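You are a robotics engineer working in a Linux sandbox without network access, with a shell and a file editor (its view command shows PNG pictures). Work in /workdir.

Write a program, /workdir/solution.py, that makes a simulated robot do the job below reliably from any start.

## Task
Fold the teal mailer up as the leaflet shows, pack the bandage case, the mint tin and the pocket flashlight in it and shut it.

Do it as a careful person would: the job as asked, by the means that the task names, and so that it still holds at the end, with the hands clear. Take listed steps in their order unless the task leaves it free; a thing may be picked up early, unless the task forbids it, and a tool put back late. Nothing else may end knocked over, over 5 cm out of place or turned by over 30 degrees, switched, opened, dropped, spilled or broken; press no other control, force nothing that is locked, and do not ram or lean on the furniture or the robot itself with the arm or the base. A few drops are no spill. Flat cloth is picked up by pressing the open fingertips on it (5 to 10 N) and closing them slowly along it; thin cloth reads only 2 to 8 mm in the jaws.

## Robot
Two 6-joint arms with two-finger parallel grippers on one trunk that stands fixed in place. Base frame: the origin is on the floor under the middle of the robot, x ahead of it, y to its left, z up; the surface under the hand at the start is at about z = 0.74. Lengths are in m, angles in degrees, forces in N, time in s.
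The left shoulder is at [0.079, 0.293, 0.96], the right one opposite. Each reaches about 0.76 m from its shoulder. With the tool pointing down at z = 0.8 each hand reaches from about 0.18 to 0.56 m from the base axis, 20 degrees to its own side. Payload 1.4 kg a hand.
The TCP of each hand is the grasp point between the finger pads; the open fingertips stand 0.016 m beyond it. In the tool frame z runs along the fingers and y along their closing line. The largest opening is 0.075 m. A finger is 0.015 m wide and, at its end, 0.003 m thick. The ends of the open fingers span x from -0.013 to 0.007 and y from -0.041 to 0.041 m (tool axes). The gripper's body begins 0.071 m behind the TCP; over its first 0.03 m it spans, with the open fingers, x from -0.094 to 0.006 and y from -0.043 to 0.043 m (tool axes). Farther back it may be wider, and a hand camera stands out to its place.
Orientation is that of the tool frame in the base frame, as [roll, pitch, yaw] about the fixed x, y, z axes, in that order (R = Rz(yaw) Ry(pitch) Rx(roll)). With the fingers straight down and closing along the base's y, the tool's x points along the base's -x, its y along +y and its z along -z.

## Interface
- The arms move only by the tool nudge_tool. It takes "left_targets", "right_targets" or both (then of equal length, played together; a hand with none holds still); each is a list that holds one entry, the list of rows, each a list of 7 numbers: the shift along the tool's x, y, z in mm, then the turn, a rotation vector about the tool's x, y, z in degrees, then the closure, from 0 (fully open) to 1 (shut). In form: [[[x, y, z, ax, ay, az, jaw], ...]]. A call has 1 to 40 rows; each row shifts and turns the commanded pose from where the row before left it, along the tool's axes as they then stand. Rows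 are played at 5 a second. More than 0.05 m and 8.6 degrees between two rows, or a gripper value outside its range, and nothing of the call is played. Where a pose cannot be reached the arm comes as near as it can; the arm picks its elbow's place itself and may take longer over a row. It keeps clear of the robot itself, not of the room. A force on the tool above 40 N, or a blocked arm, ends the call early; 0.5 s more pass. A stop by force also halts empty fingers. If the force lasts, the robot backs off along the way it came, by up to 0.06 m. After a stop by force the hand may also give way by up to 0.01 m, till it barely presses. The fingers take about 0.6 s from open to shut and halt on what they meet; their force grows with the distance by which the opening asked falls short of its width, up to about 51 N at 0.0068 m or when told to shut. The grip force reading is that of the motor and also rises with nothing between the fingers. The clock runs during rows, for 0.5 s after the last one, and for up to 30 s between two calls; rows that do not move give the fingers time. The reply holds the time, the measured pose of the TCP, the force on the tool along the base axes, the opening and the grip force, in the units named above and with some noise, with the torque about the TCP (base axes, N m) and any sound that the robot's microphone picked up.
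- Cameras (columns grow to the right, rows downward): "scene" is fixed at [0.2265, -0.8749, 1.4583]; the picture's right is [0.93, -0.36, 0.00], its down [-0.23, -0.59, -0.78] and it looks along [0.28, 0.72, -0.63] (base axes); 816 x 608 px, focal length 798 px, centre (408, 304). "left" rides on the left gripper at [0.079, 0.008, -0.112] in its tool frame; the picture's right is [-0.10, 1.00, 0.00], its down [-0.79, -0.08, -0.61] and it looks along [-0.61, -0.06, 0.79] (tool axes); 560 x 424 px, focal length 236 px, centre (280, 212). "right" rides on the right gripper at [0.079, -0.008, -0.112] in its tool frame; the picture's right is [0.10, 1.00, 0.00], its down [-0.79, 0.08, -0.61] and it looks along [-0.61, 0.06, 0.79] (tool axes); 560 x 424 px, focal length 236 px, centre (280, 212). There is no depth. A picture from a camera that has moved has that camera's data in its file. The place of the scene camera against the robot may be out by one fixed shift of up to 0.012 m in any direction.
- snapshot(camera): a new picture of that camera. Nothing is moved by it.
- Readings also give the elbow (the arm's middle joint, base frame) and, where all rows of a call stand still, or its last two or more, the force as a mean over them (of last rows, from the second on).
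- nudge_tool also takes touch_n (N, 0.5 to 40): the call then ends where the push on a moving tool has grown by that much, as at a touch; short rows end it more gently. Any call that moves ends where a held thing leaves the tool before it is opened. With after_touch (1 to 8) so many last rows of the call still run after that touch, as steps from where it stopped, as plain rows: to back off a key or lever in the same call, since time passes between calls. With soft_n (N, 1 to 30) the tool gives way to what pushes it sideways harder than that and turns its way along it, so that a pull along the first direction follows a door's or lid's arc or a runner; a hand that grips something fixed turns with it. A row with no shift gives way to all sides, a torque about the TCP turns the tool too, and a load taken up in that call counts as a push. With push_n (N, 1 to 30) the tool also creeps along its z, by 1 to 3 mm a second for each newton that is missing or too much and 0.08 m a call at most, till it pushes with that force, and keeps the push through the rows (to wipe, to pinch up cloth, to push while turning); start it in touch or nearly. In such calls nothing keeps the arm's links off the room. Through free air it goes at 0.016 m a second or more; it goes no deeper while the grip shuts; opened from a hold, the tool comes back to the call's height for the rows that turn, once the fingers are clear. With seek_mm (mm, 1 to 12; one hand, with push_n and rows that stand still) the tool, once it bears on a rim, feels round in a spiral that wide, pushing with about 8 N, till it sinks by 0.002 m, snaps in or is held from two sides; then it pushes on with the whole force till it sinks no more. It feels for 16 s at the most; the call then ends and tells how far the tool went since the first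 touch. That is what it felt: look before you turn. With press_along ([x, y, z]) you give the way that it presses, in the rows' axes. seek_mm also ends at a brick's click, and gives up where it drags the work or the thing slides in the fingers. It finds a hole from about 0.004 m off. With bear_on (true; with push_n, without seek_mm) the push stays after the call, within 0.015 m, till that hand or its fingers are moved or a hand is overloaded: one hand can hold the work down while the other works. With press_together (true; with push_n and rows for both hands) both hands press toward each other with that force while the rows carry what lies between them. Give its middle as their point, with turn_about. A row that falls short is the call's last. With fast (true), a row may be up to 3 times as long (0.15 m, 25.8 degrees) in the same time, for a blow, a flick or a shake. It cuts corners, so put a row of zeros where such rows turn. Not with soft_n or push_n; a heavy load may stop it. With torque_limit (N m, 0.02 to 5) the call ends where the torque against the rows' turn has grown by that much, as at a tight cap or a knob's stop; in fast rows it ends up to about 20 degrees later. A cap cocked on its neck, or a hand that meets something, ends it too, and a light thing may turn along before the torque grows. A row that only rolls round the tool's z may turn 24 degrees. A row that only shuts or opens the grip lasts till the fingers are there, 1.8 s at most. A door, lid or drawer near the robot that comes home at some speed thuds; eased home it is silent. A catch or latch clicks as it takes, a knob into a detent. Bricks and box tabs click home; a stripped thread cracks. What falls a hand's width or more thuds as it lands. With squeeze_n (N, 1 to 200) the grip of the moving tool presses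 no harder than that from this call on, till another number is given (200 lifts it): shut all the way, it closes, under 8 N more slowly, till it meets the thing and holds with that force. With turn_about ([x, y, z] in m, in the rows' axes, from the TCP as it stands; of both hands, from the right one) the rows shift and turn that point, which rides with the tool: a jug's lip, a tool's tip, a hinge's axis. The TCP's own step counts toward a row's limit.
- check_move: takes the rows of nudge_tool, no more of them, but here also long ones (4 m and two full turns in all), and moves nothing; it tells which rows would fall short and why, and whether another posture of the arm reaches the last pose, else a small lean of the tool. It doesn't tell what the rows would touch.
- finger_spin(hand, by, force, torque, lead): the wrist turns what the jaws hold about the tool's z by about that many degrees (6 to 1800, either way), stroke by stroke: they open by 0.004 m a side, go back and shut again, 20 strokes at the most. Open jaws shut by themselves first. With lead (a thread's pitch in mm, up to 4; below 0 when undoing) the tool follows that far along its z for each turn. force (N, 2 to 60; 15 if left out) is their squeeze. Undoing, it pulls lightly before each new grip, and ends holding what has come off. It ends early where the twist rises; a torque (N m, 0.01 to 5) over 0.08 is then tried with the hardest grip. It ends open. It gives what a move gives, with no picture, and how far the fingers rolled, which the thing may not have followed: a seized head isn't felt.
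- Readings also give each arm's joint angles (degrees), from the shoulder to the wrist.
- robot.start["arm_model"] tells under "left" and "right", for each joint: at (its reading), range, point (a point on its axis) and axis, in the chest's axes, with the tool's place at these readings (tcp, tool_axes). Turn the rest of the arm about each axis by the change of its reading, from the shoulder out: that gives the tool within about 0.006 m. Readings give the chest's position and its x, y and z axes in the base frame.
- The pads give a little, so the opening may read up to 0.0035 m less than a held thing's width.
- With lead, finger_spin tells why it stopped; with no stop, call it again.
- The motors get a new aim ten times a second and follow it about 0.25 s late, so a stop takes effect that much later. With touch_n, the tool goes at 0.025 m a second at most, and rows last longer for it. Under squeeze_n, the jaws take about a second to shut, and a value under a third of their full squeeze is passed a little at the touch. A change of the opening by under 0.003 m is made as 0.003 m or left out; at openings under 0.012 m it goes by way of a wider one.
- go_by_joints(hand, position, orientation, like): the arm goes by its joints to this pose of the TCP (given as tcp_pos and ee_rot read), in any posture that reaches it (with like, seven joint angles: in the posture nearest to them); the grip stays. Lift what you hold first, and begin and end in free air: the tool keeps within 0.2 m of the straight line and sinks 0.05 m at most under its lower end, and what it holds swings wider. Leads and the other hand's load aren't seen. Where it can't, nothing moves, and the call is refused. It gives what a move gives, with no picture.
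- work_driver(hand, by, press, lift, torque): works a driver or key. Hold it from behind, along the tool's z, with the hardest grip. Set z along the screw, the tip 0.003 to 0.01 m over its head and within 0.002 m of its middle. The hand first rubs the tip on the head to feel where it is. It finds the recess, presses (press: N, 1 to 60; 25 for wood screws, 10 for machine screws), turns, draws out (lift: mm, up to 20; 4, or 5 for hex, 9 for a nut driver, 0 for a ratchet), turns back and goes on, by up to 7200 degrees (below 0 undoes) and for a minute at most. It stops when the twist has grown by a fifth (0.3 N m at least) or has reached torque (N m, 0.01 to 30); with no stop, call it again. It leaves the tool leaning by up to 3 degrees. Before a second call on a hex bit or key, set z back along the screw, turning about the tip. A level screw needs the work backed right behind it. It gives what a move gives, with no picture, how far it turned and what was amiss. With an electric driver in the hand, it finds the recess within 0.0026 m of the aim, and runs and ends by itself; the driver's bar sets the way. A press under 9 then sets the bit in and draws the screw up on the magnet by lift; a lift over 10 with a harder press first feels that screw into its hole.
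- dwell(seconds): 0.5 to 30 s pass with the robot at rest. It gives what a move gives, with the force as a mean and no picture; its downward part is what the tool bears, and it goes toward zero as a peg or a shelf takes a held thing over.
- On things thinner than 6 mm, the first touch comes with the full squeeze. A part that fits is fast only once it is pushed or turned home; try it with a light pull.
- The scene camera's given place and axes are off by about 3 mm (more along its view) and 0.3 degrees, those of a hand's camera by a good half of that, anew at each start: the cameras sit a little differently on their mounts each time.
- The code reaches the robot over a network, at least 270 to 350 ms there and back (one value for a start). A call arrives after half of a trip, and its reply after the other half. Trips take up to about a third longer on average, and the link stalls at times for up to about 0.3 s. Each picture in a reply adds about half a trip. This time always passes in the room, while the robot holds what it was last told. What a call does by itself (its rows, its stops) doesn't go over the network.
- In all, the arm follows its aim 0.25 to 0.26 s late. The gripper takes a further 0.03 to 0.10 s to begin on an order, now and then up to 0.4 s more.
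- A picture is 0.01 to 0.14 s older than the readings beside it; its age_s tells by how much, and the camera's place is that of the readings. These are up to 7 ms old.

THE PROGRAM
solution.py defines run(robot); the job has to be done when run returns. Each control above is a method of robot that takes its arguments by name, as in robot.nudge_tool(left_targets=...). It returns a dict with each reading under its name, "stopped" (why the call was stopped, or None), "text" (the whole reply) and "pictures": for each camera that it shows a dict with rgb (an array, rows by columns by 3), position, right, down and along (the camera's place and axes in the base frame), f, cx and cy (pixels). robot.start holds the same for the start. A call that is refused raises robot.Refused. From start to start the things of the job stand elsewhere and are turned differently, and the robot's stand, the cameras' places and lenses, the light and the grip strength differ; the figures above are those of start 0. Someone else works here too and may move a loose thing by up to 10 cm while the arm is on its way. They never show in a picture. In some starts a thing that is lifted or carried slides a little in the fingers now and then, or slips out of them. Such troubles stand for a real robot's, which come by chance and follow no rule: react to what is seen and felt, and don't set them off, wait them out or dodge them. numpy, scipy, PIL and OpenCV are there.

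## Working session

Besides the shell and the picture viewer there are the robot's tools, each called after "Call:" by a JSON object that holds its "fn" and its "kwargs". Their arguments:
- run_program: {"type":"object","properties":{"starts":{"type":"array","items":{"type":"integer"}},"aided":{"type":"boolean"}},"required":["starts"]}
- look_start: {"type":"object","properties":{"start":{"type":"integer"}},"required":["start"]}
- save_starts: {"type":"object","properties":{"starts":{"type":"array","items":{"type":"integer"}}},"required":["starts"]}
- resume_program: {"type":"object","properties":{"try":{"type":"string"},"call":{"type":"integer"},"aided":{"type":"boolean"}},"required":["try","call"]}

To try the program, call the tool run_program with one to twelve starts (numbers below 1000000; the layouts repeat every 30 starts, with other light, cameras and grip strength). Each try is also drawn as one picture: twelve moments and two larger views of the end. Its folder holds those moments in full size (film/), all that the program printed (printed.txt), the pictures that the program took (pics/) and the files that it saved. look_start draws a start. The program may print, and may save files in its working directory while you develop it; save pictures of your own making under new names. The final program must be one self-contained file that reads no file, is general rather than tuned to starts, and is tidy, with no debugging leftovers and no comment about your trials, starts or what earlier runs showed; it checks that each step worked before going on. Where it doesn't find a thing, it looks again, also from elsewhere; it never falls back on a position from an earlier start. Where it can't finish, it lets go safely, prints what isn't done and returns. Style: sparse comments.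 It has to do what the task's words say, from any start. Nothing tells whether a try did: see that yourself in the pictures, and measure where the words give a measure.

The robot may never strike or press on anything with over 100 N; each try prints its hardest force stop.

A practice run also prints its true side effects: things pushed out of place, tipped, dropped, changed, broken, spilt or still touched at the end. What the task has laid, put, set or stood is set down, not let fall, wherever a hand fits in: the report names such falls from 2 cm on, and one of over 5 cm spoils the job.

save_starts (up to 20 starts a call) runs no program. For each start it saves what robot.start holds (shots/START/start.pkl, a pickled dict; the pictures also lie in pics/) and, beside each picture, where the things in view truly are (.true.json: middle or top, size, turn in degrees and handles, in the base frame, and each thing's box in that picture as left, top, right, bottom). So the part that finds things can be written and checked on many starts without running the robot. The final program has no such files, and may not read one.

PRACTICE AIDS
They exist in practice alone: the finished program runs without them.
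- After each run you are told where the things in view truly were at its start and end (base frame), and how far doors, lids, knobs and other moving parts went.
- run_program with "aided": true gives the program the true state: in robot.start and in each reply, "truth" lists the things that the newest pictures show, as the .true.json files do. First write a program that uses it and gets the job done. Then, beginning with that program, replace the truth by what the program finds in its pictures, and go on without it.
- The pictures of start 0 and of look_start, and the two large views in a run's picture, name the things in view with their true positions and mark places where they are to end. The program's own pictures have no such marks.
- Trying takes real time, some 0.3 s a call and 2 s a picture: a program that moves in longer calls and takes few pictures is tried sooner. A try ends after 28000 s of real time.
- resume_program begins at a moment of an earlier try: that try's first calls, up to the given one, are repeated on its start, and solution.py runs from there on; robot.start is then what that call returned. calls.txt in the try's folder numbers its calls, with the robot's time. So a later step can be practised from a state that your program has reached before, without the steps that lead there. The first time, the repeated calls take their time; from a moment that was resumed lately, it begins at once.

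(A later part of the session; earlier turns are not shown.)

```bash
cd /workdir && cat src/a_geo.py
```

```text
import re
import cv2
import numpy as np
from scipy.ndimage import map_coordinates
from scipy.optimize import least_squares
from scipy.spatial.transform import Rotation
HANDS=('left','right');SIDE={'left':-1,'right':1};OTHER={'left':'right','right':'left'}
TABLE=740.;CARD=2.5
def V(*a): return np.array(a,float)
UP=V(0,0,1);DOWN=np.diag([-1.,1,-1])
def norm(v): return np.linalg.norm(v)
def unit(v): return np.asarray(v,float)/norm(v)
def sind(a): return np.sin(np.radians(a))
def cosd(a): return np.cos(np.radians(a))
def ray(a): return V(cosd(a),sind(a))
def heading(v): return np.degrees(np.arctan2(v[1],v[0]))
def wrap(a,period=360): return (a+period/2)%period-period/2
def rv(v): return cv2.Rodrigues(np.radians(np.asarray(v,float)))[0]
def logR(R): return np.degrees(Rotation.from_matrix(R).as_rotvec())
def Rz(a): return rv([0,0,a])
def posed(points,pose):
    """Points of a thing on the table at pose (x, y, yaw), in the base frame."""
    return np.asarray(points,float)@Rz(pose[2]).T+V(pose[0],pose[1],TABLE)
def grid(*axes): return np.stack(np.meshgrid(*axes,indexing='ij'),-1).reshape(-1,len(axes))
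def border(polygon,step):
    """Points along a closed polygon and its direction at each."""
    points,tangents=[],[];polygon=np.asarray(polygon,float)
    for a,b in zip(polygon,np.roll(polygon,-1,0)):
        n=max(1,round(norm(b-a)/step));points+=[a+(b-a)*(i+.5)/n for i in range(n)];tangents+=[unit(b-a)]*n
    return np.array(points),np.array(tangents)
def rectangle(x,y,z=0): return np.array([(-x,-y,z),(x,-y,z),(x,y,z),(-x,y,z)],float)
class Chain:
    """Kinematics of one arm's six moving joints."""
    MOVING=[0,1,3,4,5,6]
    def __init__(s,model,chest):
        s.at=np.array(model['at'])[s.MOVING];s.range=np.array(model['range'])[s.MOVING]
        s.axes=np.array([unit(model['axis'][i]) for i in s.MOVING]);s.points=np.array(model['point'])[s.MOVING]*1000+chest
        s.p0=np.array(model['tcp'])*1000+chest;s.R0=Rotation.from_matrix(np.array(model['tool_axes']).T).as_matrix()
    def links(s,q):
        R,t,axes,points=np.eye(3),np.zeros(3),[],[]
        for axis,point,turn in zip(s.axes,s.points,q-s.at):
            axes.append(R@axis);points.append(R@point+t);Q=rv(axis*turn);t=t+R@(point-Q@point);R=R@Q
        return R@s.p0+t,R@s.R0,np.array(axes),np.array(points)
    def pose(s,q): return s.links(q)[:2]
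    def jacobian(s,q):
        p,R,axes,points=s.links(q)
        return p,R,np.vstack([np.cross(axes,p-points).T*np.pi/180,axes.T])
    def solve(s,p,R,q):
        """Joint angles near q for a tool pose, and the error that is left."""
        weight=V(1,1,1,3,3,3)
        for _ in range(40):
            p1,R1,J=s.jacobian(q);error=np.r_[p-p1,logR(R@R1.T)]*weight
            if np.abs(error).max()<.02: break
            J=J*weight[:,None];step=np.linalg.solve(J.T@J+.02*np.eye(6),J.T@error);q=q+step*min(1,20/np.abs(step).max())
        return q,norm(error)
    def nearest(s,p,R,q):
        """As solve, but off the joints' limits and a straight elbow, at the cost of the tool's tilt."""
        def error(q): p1,R1=s.pose(q);return np.r_[p-p1,logR(R@R1.T)/2]
        low,high=s.range[:,0]+V(2,2,26,2,2,2),s.range[:,1]-2;free=s.solve(p,R,q)[0]
        return free if ((low<free)&(free<high)).all() else least_squares(error,np.clip(q,low+.1,high-.1),bounds=(low,high),max_nfev=25).x
    def margin(s,q): return min((q-s.range[:,0]).min(),(s.range[:,1]-q).min())
def arc(x,y,r,a0,a1,n=5): return [tuple(V(x,y)+r*ray(a)) for a in np.linspace(a0,a1,n)]
def blank():
    """Each panel's parent, crease point, outward direction and outline. X is right, Y toward the lid."""
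    panels={'base':(None,None,None,[(-103.2,-61.5),(103.2,-61.5),(103.2,61.5),(-103.2,61.5)]),
       'front':('base',(0,-61.5),(0,-1),[(-99.8,-61.5),(-99.8,-132)]+arc(0,-132,10,180,0,7)+[(99.8,-132),(99.8,-61.5)]),
       'back':('base',(0,61.5),(0,1),[(-99.8,61.5),(99.8,61.5),(99.8,132.6),(-99.8,132.6)]),
       'lid':('back',(0,132.6),(0,1),[(-92.2,132.6),(92.2,132.6),(92.2,252),(-92.2,252)]),
       'tuck':('lid',(0,252),(0,1),[(-88,252),(88,252)]+arc(68,296,20,0,90)+arc(-68,296,20,90,180))}
    ear=[(99.8,64.5),(158,64.5),(158,115),(137,129),(99.8,129)]
    sides={'front ear':('front',[(x,-y) for x,y in np.roll(ear,-1,0)[::-1]]),'back ear':('back',ear),
        'outer':('base',[(103.2,-61.5),(174.3,-61.5),(174.3,61.5),(103.2,61.5)]),
        'top':('outer',[(174.3,-61.5),(181.1,-61.5),(181.1,61.5),(174.3,61.5)]),
        'inner':('top',[(181.1,-58.5),(251,-56),(251,56),(181.1,58.5)]),
        'wing':('lid',[(92.2,135.6),(102.2,136.6),(119.2,144.6),(138.2,162.6),(154.2,185.6),(155.2,222.6),(92.2,243.6)])}
    for hand,side in SIDE.items():
        for name,(parent,outline) in sides.items():
            parent=f'{hand} {parent}' if parent in sides else parent
            panels[f'{hand} {name}']=(parent,(side*outline[0][0],0),(side,0),[(side*x,y) for x,y in outline][::side])
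    return {name:(*panel[:3],np.array(panel[3])) for name,panel in panels.items()}
PANELS=blank();CREASES=list(PANELS)[1:]
EDGES={name:border(panel[3],6) for name,panel in PANELS.items()}
def frames(angles):
    """Turn and shift that take each panel from the flat blank to its folded place."""
    out={'base':(np.eye(3),np.zeros(3))}
    for name in CREASES:
        parent,crease,outward,_=PANELS[name];R,t=out[parent]
        Q=rv(V(outward[1],-outward[0],0)*angles[name]);c=V(*crease,CARD/2);out[name]=R@Q,t+R@(c-Q@c)
    return out
def fold(names,flat,angles):
    out=np.empty_like(flat)
    for name,(R,t) in frames(angles).items(): mine=names==name;out[mine]=flat[mine]@R.T+t
    return out
def card_points(angles,step=24):
    """Points spread over the card and round its panels."""
    out=[]
    for name,(R,t) in frames(angles).items():
        outline=PANELS[name][3];middle=outline.mean(0)
        P=np.vstack([middle+(border(outline,step/k)[0]-middle)*k for k in(.9,.5)])
        out.append(np.c_[P,np.full(len(P),CARD/2)]@R.T+t)
    return np.vstack(out)
```

```bash
cd /workdir && cat src/b_vis.py
```

```text
ITEMS={'bandage case':(358,85,52),'mint tin':(136,60,42),'pocket flashlight':(47,76,28)}
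ITEM_HEIGHT=16
def white_level(picture):
    pixels=np.asarray(picture['rgb'],float).reshape(-1,3);light=pixels.mean(1)
    plain=(light>70)&(np.ptp(pixels,axis=1)<.3*light)
    return np.median(pixels[plain],0) if plain.sum()>500 else np.full(3,135.)
class View:
    """A picture with its camera; R and p are the camera's best known pose."""
    def __init__(s,name,picture,white):
        s.name=name;s.f=picture['f'];s.centre=V(picture['cx'],picture['cy'])-.5
        s.p=s.p0=np.array(picture['position'])*1000
        s.R=s.R0=Rotation.from_matrix(np.stack([picture['right'],picture['down'],picture['along']],1)).as_matrix()
        s.image=(np.asarray(picture['rgb'])/white).astype(np.float32);r,g,b=np.moveaxis(s.image,2,0)
        s.light=s.image.mean(2);s.chroma=(g+b)/2-r;s.h,s.w=s.light.shape
        s.teal=2*(np.minimum(g,b)-r-np.maximum(0,g-b-.05))/(g+b+.15)
        s.clear=np.clip((s.light-.4)/.25,0,1);s.maps={}
    def project(s,X,pose=None):
        R,p=pose or (s.R,s.p);Y=(X-p)@R
        return Y[...,:2]/np.maximum(Y[...,2:],1e-3)*s.f+s.centre,Y[...,2]
    def ground(s,pixel,height):
        d=s.R@V(*(pixel-s.centre)/s.f,1);return s.p+d*(TABLE+height-s.p[2])/min(d[2],-1e-3)
    def blobs(s,item):
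        hue,saturation,value=np.moveaxis(cv2.cvtColor(cv2.GaussianBlur(s.image,(0,0),.6),cv2.COLOR_RGB2HSV),2,0)
        mask=np.uint8((abs(wrap(hue-ITEMS[item][0]))<16)&(saturation>.33)&(value>.25))
        mask=cv2.morphologyEx(mask,cv2.MORPH_CLOSE,np.ones((5,5),np.uint8))
        return [cv2.convexHull(c) for c in cv2.findContours(mask,cv2.RETR_EXTERNAL,cv2.CHAIN_APPROX_NONE)[0] if cv2.contourArea(c)>30]
    def evidence(s,kind):
        """Per pixel: 1 where the kind's colour shows, -1 where it doesn't, 0 where the dark robot may hide it."""
        if kind not in s.maps:
            if kind in ITEMS:
                shows=np.zeros((s.h,s.w),np.float32)
                for hull in s.blobs(kind): cv2.fillConvexPoly(shows,hull,1)
            else: shows=np.clip((s.teal-{'card':.16,'print':.06}[kind])/.14,0,1)
            s.maps[kind]=np.pad(cv2.GaussianBlur(shows-(1-shows)*s.clear,(0,0),1.2),1)
        return s.maps[kind]
    def sample(s,kind,X):
        pixel=np.clip(s.project(X)[0]+1,0,(s.w+1,s.h+1)).astype(np.float32)
        return cv2.remap(s.evidence(kind),pixel,None,cv2.INTER_LINEAR)
def seek(views,kind,shape,centre,span,step,rounds=3,pull=0):
    """The pose on the table at which a shape's weighted points fit the views best, and the score per view."""
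    points,weights=shape;best,span,step=V(*centre),V(*span),V(*step)
    for _ in range(rounds):
        xs,ys,yaws=(b+np.arange(-round(r/d),round(r/d)+1)*d for b,r,d in zip(best,span,step))
        shifts=grid(xs,ys,[0]);away=pull*np.hypot(*(shifts[:,:2]-centre[:2]).T);top=-np.inf
        for yaw in yaws:
            X=posed(points,(0,0,yaw))+shifts[:,None];scores=np.array([v.sample(kind,X)@weights for v in views])
            total=scores.sum(0)-away-2*pull*abs(yaw-centre[2]);i=total.argmax()
            if total[i]>top: top,best,each=total[i],V(*shifts[i,:2],yaw),scores[:,i]
        span,step=step,step/3
    return best,each
def weighted(inside,outside=()):
    weights=[np.full(len(part),sign/len(part)) for part,sign in((inside,1),(outside,-1)) if len(part)]
    return np.vstack([inside,*outside]),np.concatenate(weights)/len(weights)
def item_shape(item):
    _,length,width=ITEMS[item]
    rims=[border(rectangle(length/2-d,width/2-d,z),8)[0] for d,z in((1.5,1),(1.5,ITEM_HEIGHT-1),(8,8))]
    return weighted(np.vstack(rims),border(rectangle(length/2+20,width/2+20,8),14)[0])
def find_item(views,item):
    """The item's pose and a score up to 1, from the view that shows it best."""
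    found=None,0
    for view in views:
        for hull in sorted(view.blobs(item),key=cv2.contourArea)[-4:]:
            p=view.ground(hull[:,0].mean(0),10)
            if not(100<p[0]<900 and abs(p[1])<750): continue
            pose,score=seek([view],item,item_shape(item),(*p[:2],0),(30,30,90),(3,3,6),2)
            if score[0]>found[1]: found=pose,score[0]
    return found
def on_leaflet(u,v):
    """Points of the leaning leaflet; its frame starts at the left foot, X along the foot."""
    P=grid(u,v);return np.c_[P[:,0],P[:,1]*cosd(60),P[:,1]*sind(60)]
def leaflet_shape():
    drawn=[on_leaflet((85,108,131),(33,48,63)),on_leaflet((260,285,310,335,363),(13,41,70)),on_leaflet((58,160,262),(130,150)),on_leaflet((60,160,262,365),(225,))]
    plain=[on_leaflet((15,40,180,205,240,383,408),(15,45,75)),on_leaflet((265,310,355),(88,)),on_leaflet((110,212,340,390),(120,160))]
    return weighted(np.vstack(drawn),np.vstack(plain))
def silhouette(view,pose,angles,scale):
    """Mask of the card as a camera at pose, in the box's frame, sees it, and each panel's seen face."""
    R,p=pose;mask=np.zeros((round(view.h*scale),round(view.w*scale)),np.uint8);faces={}
    for name,(Q,t) in frames(angles).items():
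        z=CARD*((p-t)@Q[:,2]>CARD/2);corners=PANELS[name][3]
        Y=(np.c_[corners,np.full(len(corners),z)]@Q.T+t-p)@R;kept=[]
        for a,b in zip(Y,np.roll(Y,-1,0)):
            if a[2]>=15: kept.append(a)
            if (a[2]>=15)!=(b[2]>=15): kept.append(a+(b-a)*(15-a[2])/(b[2]-a[2]))
        if len(kept)>2:
            Y=np.array(kept);pixels=(Y[:,:2]/Y[:,2:]*view.f+view.centre+.5)*scale-.5
            cv2.fillPoly(mask,[np.round(pixels*8).astype(np.int32)],1,shift=3);faces[name]=Q,t,z
    return mask,faces
def outline(view,pose,angles):
    """Along the card's silhouette: panel names, points of the flat blank, pixels and outward normals."""
    mask,faces=silhouette(view,pose,angles,2);parts=[(np.zeros(0,str),np.zeros((0,3)),np.zeros((0,2)),np.zeros((0,2)))]
    for name,(Q,t,z) in faces.items():
        points,tangents=EDGES[name];flat=np.c_[points,np.full(len(points),z)];X=flat@Q.T+t
        pixels,depth=view.project(X,pose);along=view.project(X+tangents@Q.T[:2],pose)[0]-pixels
        normals=along[:,::-1]*V(-1,1)/(np.hypot(*along.T)[:,None]+1e-9)*(1 if z else -1)
        keep=(depth>25)&(pixels>3).all(1)&(pixels<(view.w-4,view.h-4)).all(1)
        for gap in(1.5,3):
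            at=np.round(np.clip((pixels+gap*normals)*2+.5,0,V(*mask.shape[::-1])-1)).astype(int);keep&=mask[at[:,1],at[:,0]]==0
        parts.append((np.full(keep.sum(),name),flat[keep],pixels[keep],normals[keep]))
    return [np.concatenate(column) for column in zip(*parts)]
def find_edges(view,pixels,normals,radius):
    """Offsets along the normals to the nearest step from card to background, and where there is one."""
    ds=.5 if radius<8 else 1;offsets=np.arange(-radius-3,radius+3.01,ds);k,j,n=int(3/ds),int(1/ds),len(offsets)
    line=pixels[:,None]+offsets[None,:,None]*normals[:,None]
    teal,chroma,light=(map_coordinates(a,[line[...,1],line[...,0]],order=1,mode='nearest') for a in(view.teal,view.chroma,view.light))
    drop=chroma[:,k-j:n-k-j]-chroma[:,k+j:n-k+j];offsets=offsets[k:-k]
    edge=(teal[:,:-2*k]>.25)&(teal[:,2*k:]<.17)&(light[:,2*k:]>.65*light[:,:-2*k])&(drop>.06)
    edge[:,1:]&=drop[:,1:]>=drop[:,:-1];edge[:,:-1]&=drop[:,:-1]>=drop[:,1:];edge[:,[0,-1]]=False
    rows=np.arange(len(pixels));i=np.where(edge,abs(offsets),1e9).argmin(1);found=edge[rows,i];i=np.clip(i,1,len(offsets)-2)
    a,b,c=drop[rows,i-1],drop[rows,i],drop[rows,i+1]
    return offsets[i]+ds*np.clip(.5*(a-c)/np.minimum(a-2*b+c,-1e-6),-1,1),found
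def table_edge(views,xs=np.arange(226,340,2.)):
    """The x of the table's near edge: the last straight step in colour across the views, if they show one."""
    X=grid(np.arange(-450,451,6.),xs,[TABLE])[:,[1,0,2]].reshape(-1,len(xs),3);steps=[]
    for view in views:
        pixels=view.project(X)[0].astype(np.float32)
        colour,teal=(cv2.remap(cv2.GaussianBlur(a,(0,0),1),pixels,None,cv2.INTER_LINEAR) for a in(view.image,view.teal))
        plain=(colour.mean(2)>.6)&(np.ptp(colour,axis=2)<.15);usable=plain[:,6:]&(abs(teal[:,:-6])<.3)&(colour[:,:-6].mean(2)>0)
        change=np.abs(colour[:,6:]-colour[:,:-6]).max(2)+2*np.abs(np.diff(colour[:,6:]-colour[:,:-6],axis=2)).max(2)
        steps.append(np.where(usable,change>.09,np.nan))
    steps=np.concatenate(steps);share=np.nansum(steps,0)/(np.isfinite(steps).sum(0)+15)
    return xs[np.flatnonzero(share>.55).max(initial=0)]+2
```

```bash
cd /workdir && cat src/c_bot.py
```

```text
STIFFNESS=np.radians([80,80,80,10,10,10.])*1000
FRICTION=V(.28,.65,.55,.35,.42,.38)
SIZES={'left':6,'right':6,'box':3,'scene':6,'left mount':3,'right mount':3,**dict.fromkeys(CREASES,1)}
AT={name:np.arange(end-size,end) for (name,size),end in zip(SIZES.items(),np.cumsum(list(SIZES.values())))}
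CAMERAS=('scene',*HANDS)
class Trouble(Exception):
    """A step didn't go as planned."""
class Goal:
    """True pose of the TCP, jaw closure, the force to put on the work and the tool point that puts it."""
    def __init__(s,p,R,jaw,F=(0,0,0),point=(0,0,16)): s.p=V(*p);s.R=R;s.jaw=jaw;s.F=V(*F);s.point=V(*point)
    def tip(s): return s.p+s.R@s.point
    def toward(s,other,u):
        R=s.R@rv(logR(s.R.T@other.R)*u);point=s.point+(other.point-s.point)*u
        return Goal(s.tip()+(other.tip()-s.tip())*u-R@point,R,s.jaw+(other.jaw-s.jaw)*u,s.F+(other.F-s.F)*u,point)
    def but(s,shift=(0,0,0),jaw=None,F=None): return Goal(s.p+shift,s.R,s.jaw if jaw is None else jaw,s.F if F is None else F,s.point)
    def slack(s): return s.but(F=(0,0,0))
def aim(tip,along,plate,jaw=1,finger=None,F=(0,0,0),depth=16):
    """Goal with the fingers along one direction and their plates toward another; finger picks one of the two tips."""
    z=unit(along);x=unit(z*(plate@z)-plate);R=np.stack([x,np.cross(z,x),z],1)
    point=V(0,0 if finger is None else np.sign(finger@R[:,1])*(1-jaw)*37.5,depth)
    return Goal(tip-R@point,R,jaw,F,point)
class Command:
    """What an arm was last told: pose, joint angles, the way friction acts, a correction, and the goal behind it."""
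    def __init__(s,pose,q,drag,trim,goal): s.pose,s.q,s.drag,s.trim,s.goal=pose,q,drag,trim,goal
class Bot:
    """Moves the soft arms to true poses, and tracks joint errors, cameras, box and creases in one Kalman filter."""
    def __init__(s,robot):
        s.robot=robot;s.last=robot.start;s.clicks=0;s.leaflet=None;s.held={};s.cmd={}
        s.white={name:white_level(picture) for name,picture in robot.start['pictures'].items()}
        s.chain={h:Chain(robot.start['arm_model'][h],V(*s.last['chest position'])*1000) for h in HANDS}
        s.x=np.zeros(sum(SIZES.values()));s.P=np.eye(len(s.x))*.1;s.doubt('scene',(8,8,8,0,0,0))
        for h in HANDS: s.doubt(h,(1,1.5,2,2.5,1.5,2));s.doubt(h+' mount',1.5);s.resync(h,1-s.opening(h)/75)
    def call(s,control,**arguments):
        try: reply=getattr(s.robot,control)(**arguments)
        except s.robot.Refused as error: raise Trouble(str(error)) from error
        if 'left_tcp_pos' in reply: s.last=reply
        s.clicks+=str(reply.get('heard','')).count('click')
        return reply
    def reading(s,h): return V(*s.last[h+'_tcp_pos'])*1000,Rotation.from_euler('xyz',s.last[h+'_ee_rot'],degrees=True).as_matrix()
    def joints(s,h): return s.chain[h].solve(*s.reading(h),V(*s.last[h+'_joint angles'])[Chain.MOVING])[0]
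    def true(s,h): return s.chain[h].pose(s.joints(h)+s.x[AT[h]])
    def force(s,h): return V(*s.last.get(h+'_mean force',s.last[h+'_contact_force']))
    def opening(s,h): return s.last[h+'_opening']*1000
    def goal(s,h): return s.cmd[h].goal
    def lag(s,h): p,R=s.true(h);return s.goal(h).tip()-p-R@s.goal(h).point
    def box(s): return s.x[AT['box']]
    def off(s,target): return V(*(s.box()-target)[:2],wrap(s.box()[2]-target[2]))
    def angle(s,crease): return s.x[AT[crease][0]]
    def angles(s): return dict(zip(CREASES,s.x[-len(CREASES):]))
    def tip_in_box(s,h): return (s.goal(h).tip()-s.lag(h)-posed((0,0,0),s.box()))@Rz(s.box()[2])
    def resync(s,h,jaw): s.cmd[h]=Command(s.reading(h),s.joints(h),np.zeros(6),np.zeros(6),Goal(*s.true(h),jaw))
    def doubt(s,name,sigma,value=None):
        i=AT[name]
        if value is not None: s.x[i]=value;s.P[i,:]=0;s.P[:,i]=0
        s.P[i,i]+=np.square(sigma)
    def at(s,h,point,along=(0,0,-1),plate=(0,1,0),jaw=1,finger=None,F=(0,0,0),depth=16):
        """Goal in the box's frame, written for the right hand and mirrored for the left."""
        M=Rz(s.box()[2])*V(SIDE[h],1,1)
        return aim(posed((0,0,0),s.box())+M@point,M@along,M@plate,jaw,None if finger is None else M@finger,M@F,depth)
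    def margin(s,h,goal):
        """Degrees that the joints have to spare at a goal; below zero where it is out of reach."""
        chain=s.chain[h];q,error=chain.solve(goal.p,goal.R,V(-heading(goal.p-chain.points[0]),25,85,65,90,0))
        return min(chain.margin(q),q[2]-28)-10*error
    def command(s,h,before,goal):
        """Aim beyond the goal by what the joints give under its force and their friction."""
        chain,offset=s.chain[h],s.x[AT[h]];q=chain.nearest(goal.p,goal.R,before.q+offset)-offset
        drag=np.clip(before.drag+(q-before.q)/.25,-1,1);trim=before.trim*np.exp(-np.abs(q-before.q).max()/15)
        J=chain.jacobian(q+offset)[2];torque=np.degrees(J[:3].T@goal.F)+J[3:].T@np.cross(goal.R@goal.point,goal.F)
        told=q+torque/STIFFNESS+drag*FRICTION+trim
        s.log_limit(h,told,goal)
        return Command(chain.pose(np.clip(told,chain.range[:,0]+1,chain.range[:,1]-1)),q,drag,trim,goal)
    def plan(s,ways,step,turn):
        """One command per row and hand, the hands keeping pace from goal to goal."""
        plans={h:[s.cmd[h]] for h in ways}
        for i in range(max(map(len,ways.values()))):
            legs={h:(plans[h][-1].goal,way[min(i,len(way)-1)]) for h,way in ways.items()}
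            n=max(max(norm(b.p-a.p)/step,norm(logR(a.R.T@b.R))/turn,norm(b.F-a.F)/4,abs(b.jaw-a.jaw)*3,1) for a,b in legs.values());n=int(np.ceil(n-1e-6))
            for k in range(n):
                new={h:s.command(h,plans[h][-1],a.toward(b,(k+1)/n)) for h,(a,b) in legs.items()};old={h:plans[h][-1].pose for h in ways}
                shifts={h:(c.pose[0]-old[h][0],logR(old[h][1].T@c.pose[1])) for h,c in new.items()}
                m=int(max(max(norm(d)/48,norm(w)/8.4) for d,w in shifts.values()))+1
                for h,c in new.items():
                    for u in np.arange(1,m+1)/m: plans[h].append(Command((old[h][0]+shifts[h][0]*u,old[h][1]@rv(shifts[h][1]*u)),c.q,c.drag,c.trim,c.goal))
        return plans
    def move(s,ways,step=30,turn=7,hold=0,carrying=False,**options):
        """Take the hands through their goals. Card that leaves the fingers ends the move only when carrying."""
        plans={h:plan+plan[-1:]*hold for h,plan in s.plan(ways,step,turn).items()}
        def row(a,b):
            (p0,R0),(p1,R1)=a.pose,b.pose
            return np.r_[R0.T@(p1-p0),logR(R0.T@R1),np.clip(b.goal.jaw,0,1)].round(5).tolist()
        for first in range(0,max(map(len,plans.values()))-1,40):
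            parts={h:plan[first:first+41] for h,plan in plans.items()}
            reply=s.call('nudge_tool',**{h+'_targets':[list(map(row,part,part[1:]))] for h,part in parts.items()},**options)
            short={h:int(re.search(r'row (\d+)',str(v)).group(1)) for h in ways for k,v in reply.items() if k.startswith(h+' hand out of reach')}
            stop=re.search(r'row (\d+)',str(reply['stopped']));last=min([*short.values(),int(stop.group(1)) if stop else 40])
            for h,part in parts.items():
                s.cmd[h]=part[min(last,len(part)-1)]
                if reply['stopped'] or h in short: s.resync(h,s.goal(h).jaw)
                s.doubt(h,.05+.25*np.minimum(np.abs(s.cmd[h].q-part[0].q)/10,1))
            if 'held thing left' in str(reply['stopped']) and not carrying:
                return s.move({h:[c.goal for c in plan[min(first+last,len(plan)-1):]] for h,plan in plans.items()},step,turn,**options)
            if reply['stopped'] or short: raise Trouble(reply['stopped'] or 'a pose is out of reach')
    def settle(s,h,tolerance=1.,tries=2):
        for _ in range(tries):
            if norm(s.lag(h))<=tolerance: return
            c=s.cmd[h];error=c.q-s.joints(h);c.trim=c.trim+np.clip(error,-1,1)*.7;c.drag=np.clip(c.drag+error/1.2,-1,1)
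            s.move({h:[c.goal]})
    def view(s,name):
        view=View(name,s.call('snapshot',camera=name)['pictures'][name],s.white[name])
        if name in HANDS:
            view.q=s.joints(name);p,R=s.chain[name].pose(view.q);view.p0=R.T@(view.p0-p);view.R0=R.T@view.R0
        view.R,view.p=s.camera(view,s.x);return view
    def camera(s,view,x):
        error=x[AT[view.name]]
        if view.name=='scene': return rv(error[3:])@view.R0,view.p0+error[:3]
        p,R=s.chain[view.name].pose(view.q+error);return R@view.R0,p+R@(view.p0+x[AT[view.name+' mount']])
    def from_box(s,view,x):
        R,p=s.camera(view,x);B=Rz(x[AT['box']][2]);return B.T@R,B.T@(p-posed((0,0,0),x[AT['box']]))
    def match(s,view,x,radius):
        """Distances in pixels from the expected silhouette to the edges seen, and how they change with the state."""
        def angles(x): return dict(zip(CREASES,x[-len(CREASES):]))
        names,flat,pixels,normals=outline(view,s.from_box(view,x),angles(x));offsets,found=find_edges(view,pixels,normals,radius)
        names,flat,normals,pixels=names[found],flat[found],normals[found],(pixels+offsets[:,None]*normals)[found];X=fold(names,flat,angles(x))
        def errors(y,X): return ((view.project(X,s.from_box(view,y))[0]-pixels)*normals).sum(1)
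        error=errors(x,X);J=np.zeros((len(error),len(x)))
        for name in('box',view.name,view.name+' mount',*CREASES):
            for i in AT.get(name,()):
                y=x.copy();y[i]+=.02;J[:,i]=(errors(y,fold(names,flat,angles(y)) if name in CREASES else X)-error)/.02
        return error,J
    def refine(s,views,radii=(16,10,6,4,3,3)):
        x=s.x.copy();prior=np.linalg.inv(s.P)
        for radius in radii:
            error,J=map(np.concatenate,zip(*(s.match(view,x,radius) for view in views)));dx=0*x
            for scale in(radius/2,radius/4,radius/5):
                weight=1/(1+((error+J@dx)/scale)**2)**2/max(1.2,radius/2.5)**2
                H=J.T@(J*weight[:,None])+prior;dx=-np.linalg.solve(H,J.T@(weight*error)+prior@(x-s.x))
            x+=dx
        s.x,s.P=x,np.linalg.inv(H)
        for view in views: view.R,view.p=s.camera(view,x)
    def card_evidence(s,view):
        """Evidence for card at half size, without the leaflet's teal drawings."""
        evidence=cv2.resize(view.evidence('card')[1:-1,1:-1],(round(view.w/2),round(view.h/2)),interpolation=cv2.INTER_AREA)
        if s.leaflet is not None:
            pixels,depth=view.project(posed(on_leaflet(np.linspace(20,420,9),np.linspace(0,300,7)),s.leaflet))
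            if (depth>60).sum()>2: cv2.fillConvexPoly(evidence,cv2.convexHull(np.int32(pixels[depth>60]/2)),0)
        return evidence
    def stray(s,views):
        """Share of the teal in the views that lies off the expected card."""
        seen=off=0
        for view in views:
            teal=s.card_evidence(view)>.7;mask=silhouette(view,s.from_box(view,s.x),s.angles(),.5)[0]
            seen+=teal.sum();off+=(teal&(cv2.dilate(mask,np.ones((5,5),np.uint8))==0)).sum()
        return off/(seen+200)
    def scan(s,views,crease):
        """Try all angles of a crease, and take another than the expected one where the views speak for it."""
        seen=[(view,s.from_box(view,s.x),s.card_evidence(view)) for view in views];now=s.angle(crease)
        def score(a): return sum((silhouette(view,pose,{**s.angles(),crease:a},.5)[0]*e).sum()/200 for view,pose,e in seen)
        best=max(np.arange(-40 if 'ear' in crease or crease=='lid' else 0,125,5),key=lambda a:score(a)-abs(a-now)/60)
        if abs(best-now)>8 and score(best)-score(now)>.4: s.log('  scan',crease,now,best,score(best)-score(now));s.doubt(crease,5,best)
    def search(s,views,span=(120,120,30),step=(12,12,5)):
        pose,scores=seek(views,'card',weighted(card_points(s.angles(),40)),s.box(),span,step,pull=.0005)
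        s.doubt('box',(8,8,3),pose);return scores
    def look(s,*cameras,creases=()):
        """Update the filter from new pictures. Where they don't fit it, search for the box and the named creases."""
        views=[s.view(name) for name in cameras];before=s.x.copy(),s.P.copy();s.refine(views);stray=s.stray(views)
        if stray>.012:
            first=s.x,s.P;s.x,s.P=before;s.search(views)
            for crease in creases: s.scan(views,crease)
            s.refine(views);s.log('  searched',stray,s.stray(views),s.box())
            if s.stray(views)>.7*stray: s.x,s.P=first
        for view in views: view.R,view.p=s.camera(view,s.x)
        known=s.angles()
        for crease in creases: s.scan(views,crease)
        if known!=s.angles(): s.refine(views)
        s.show(views)
        return views
```

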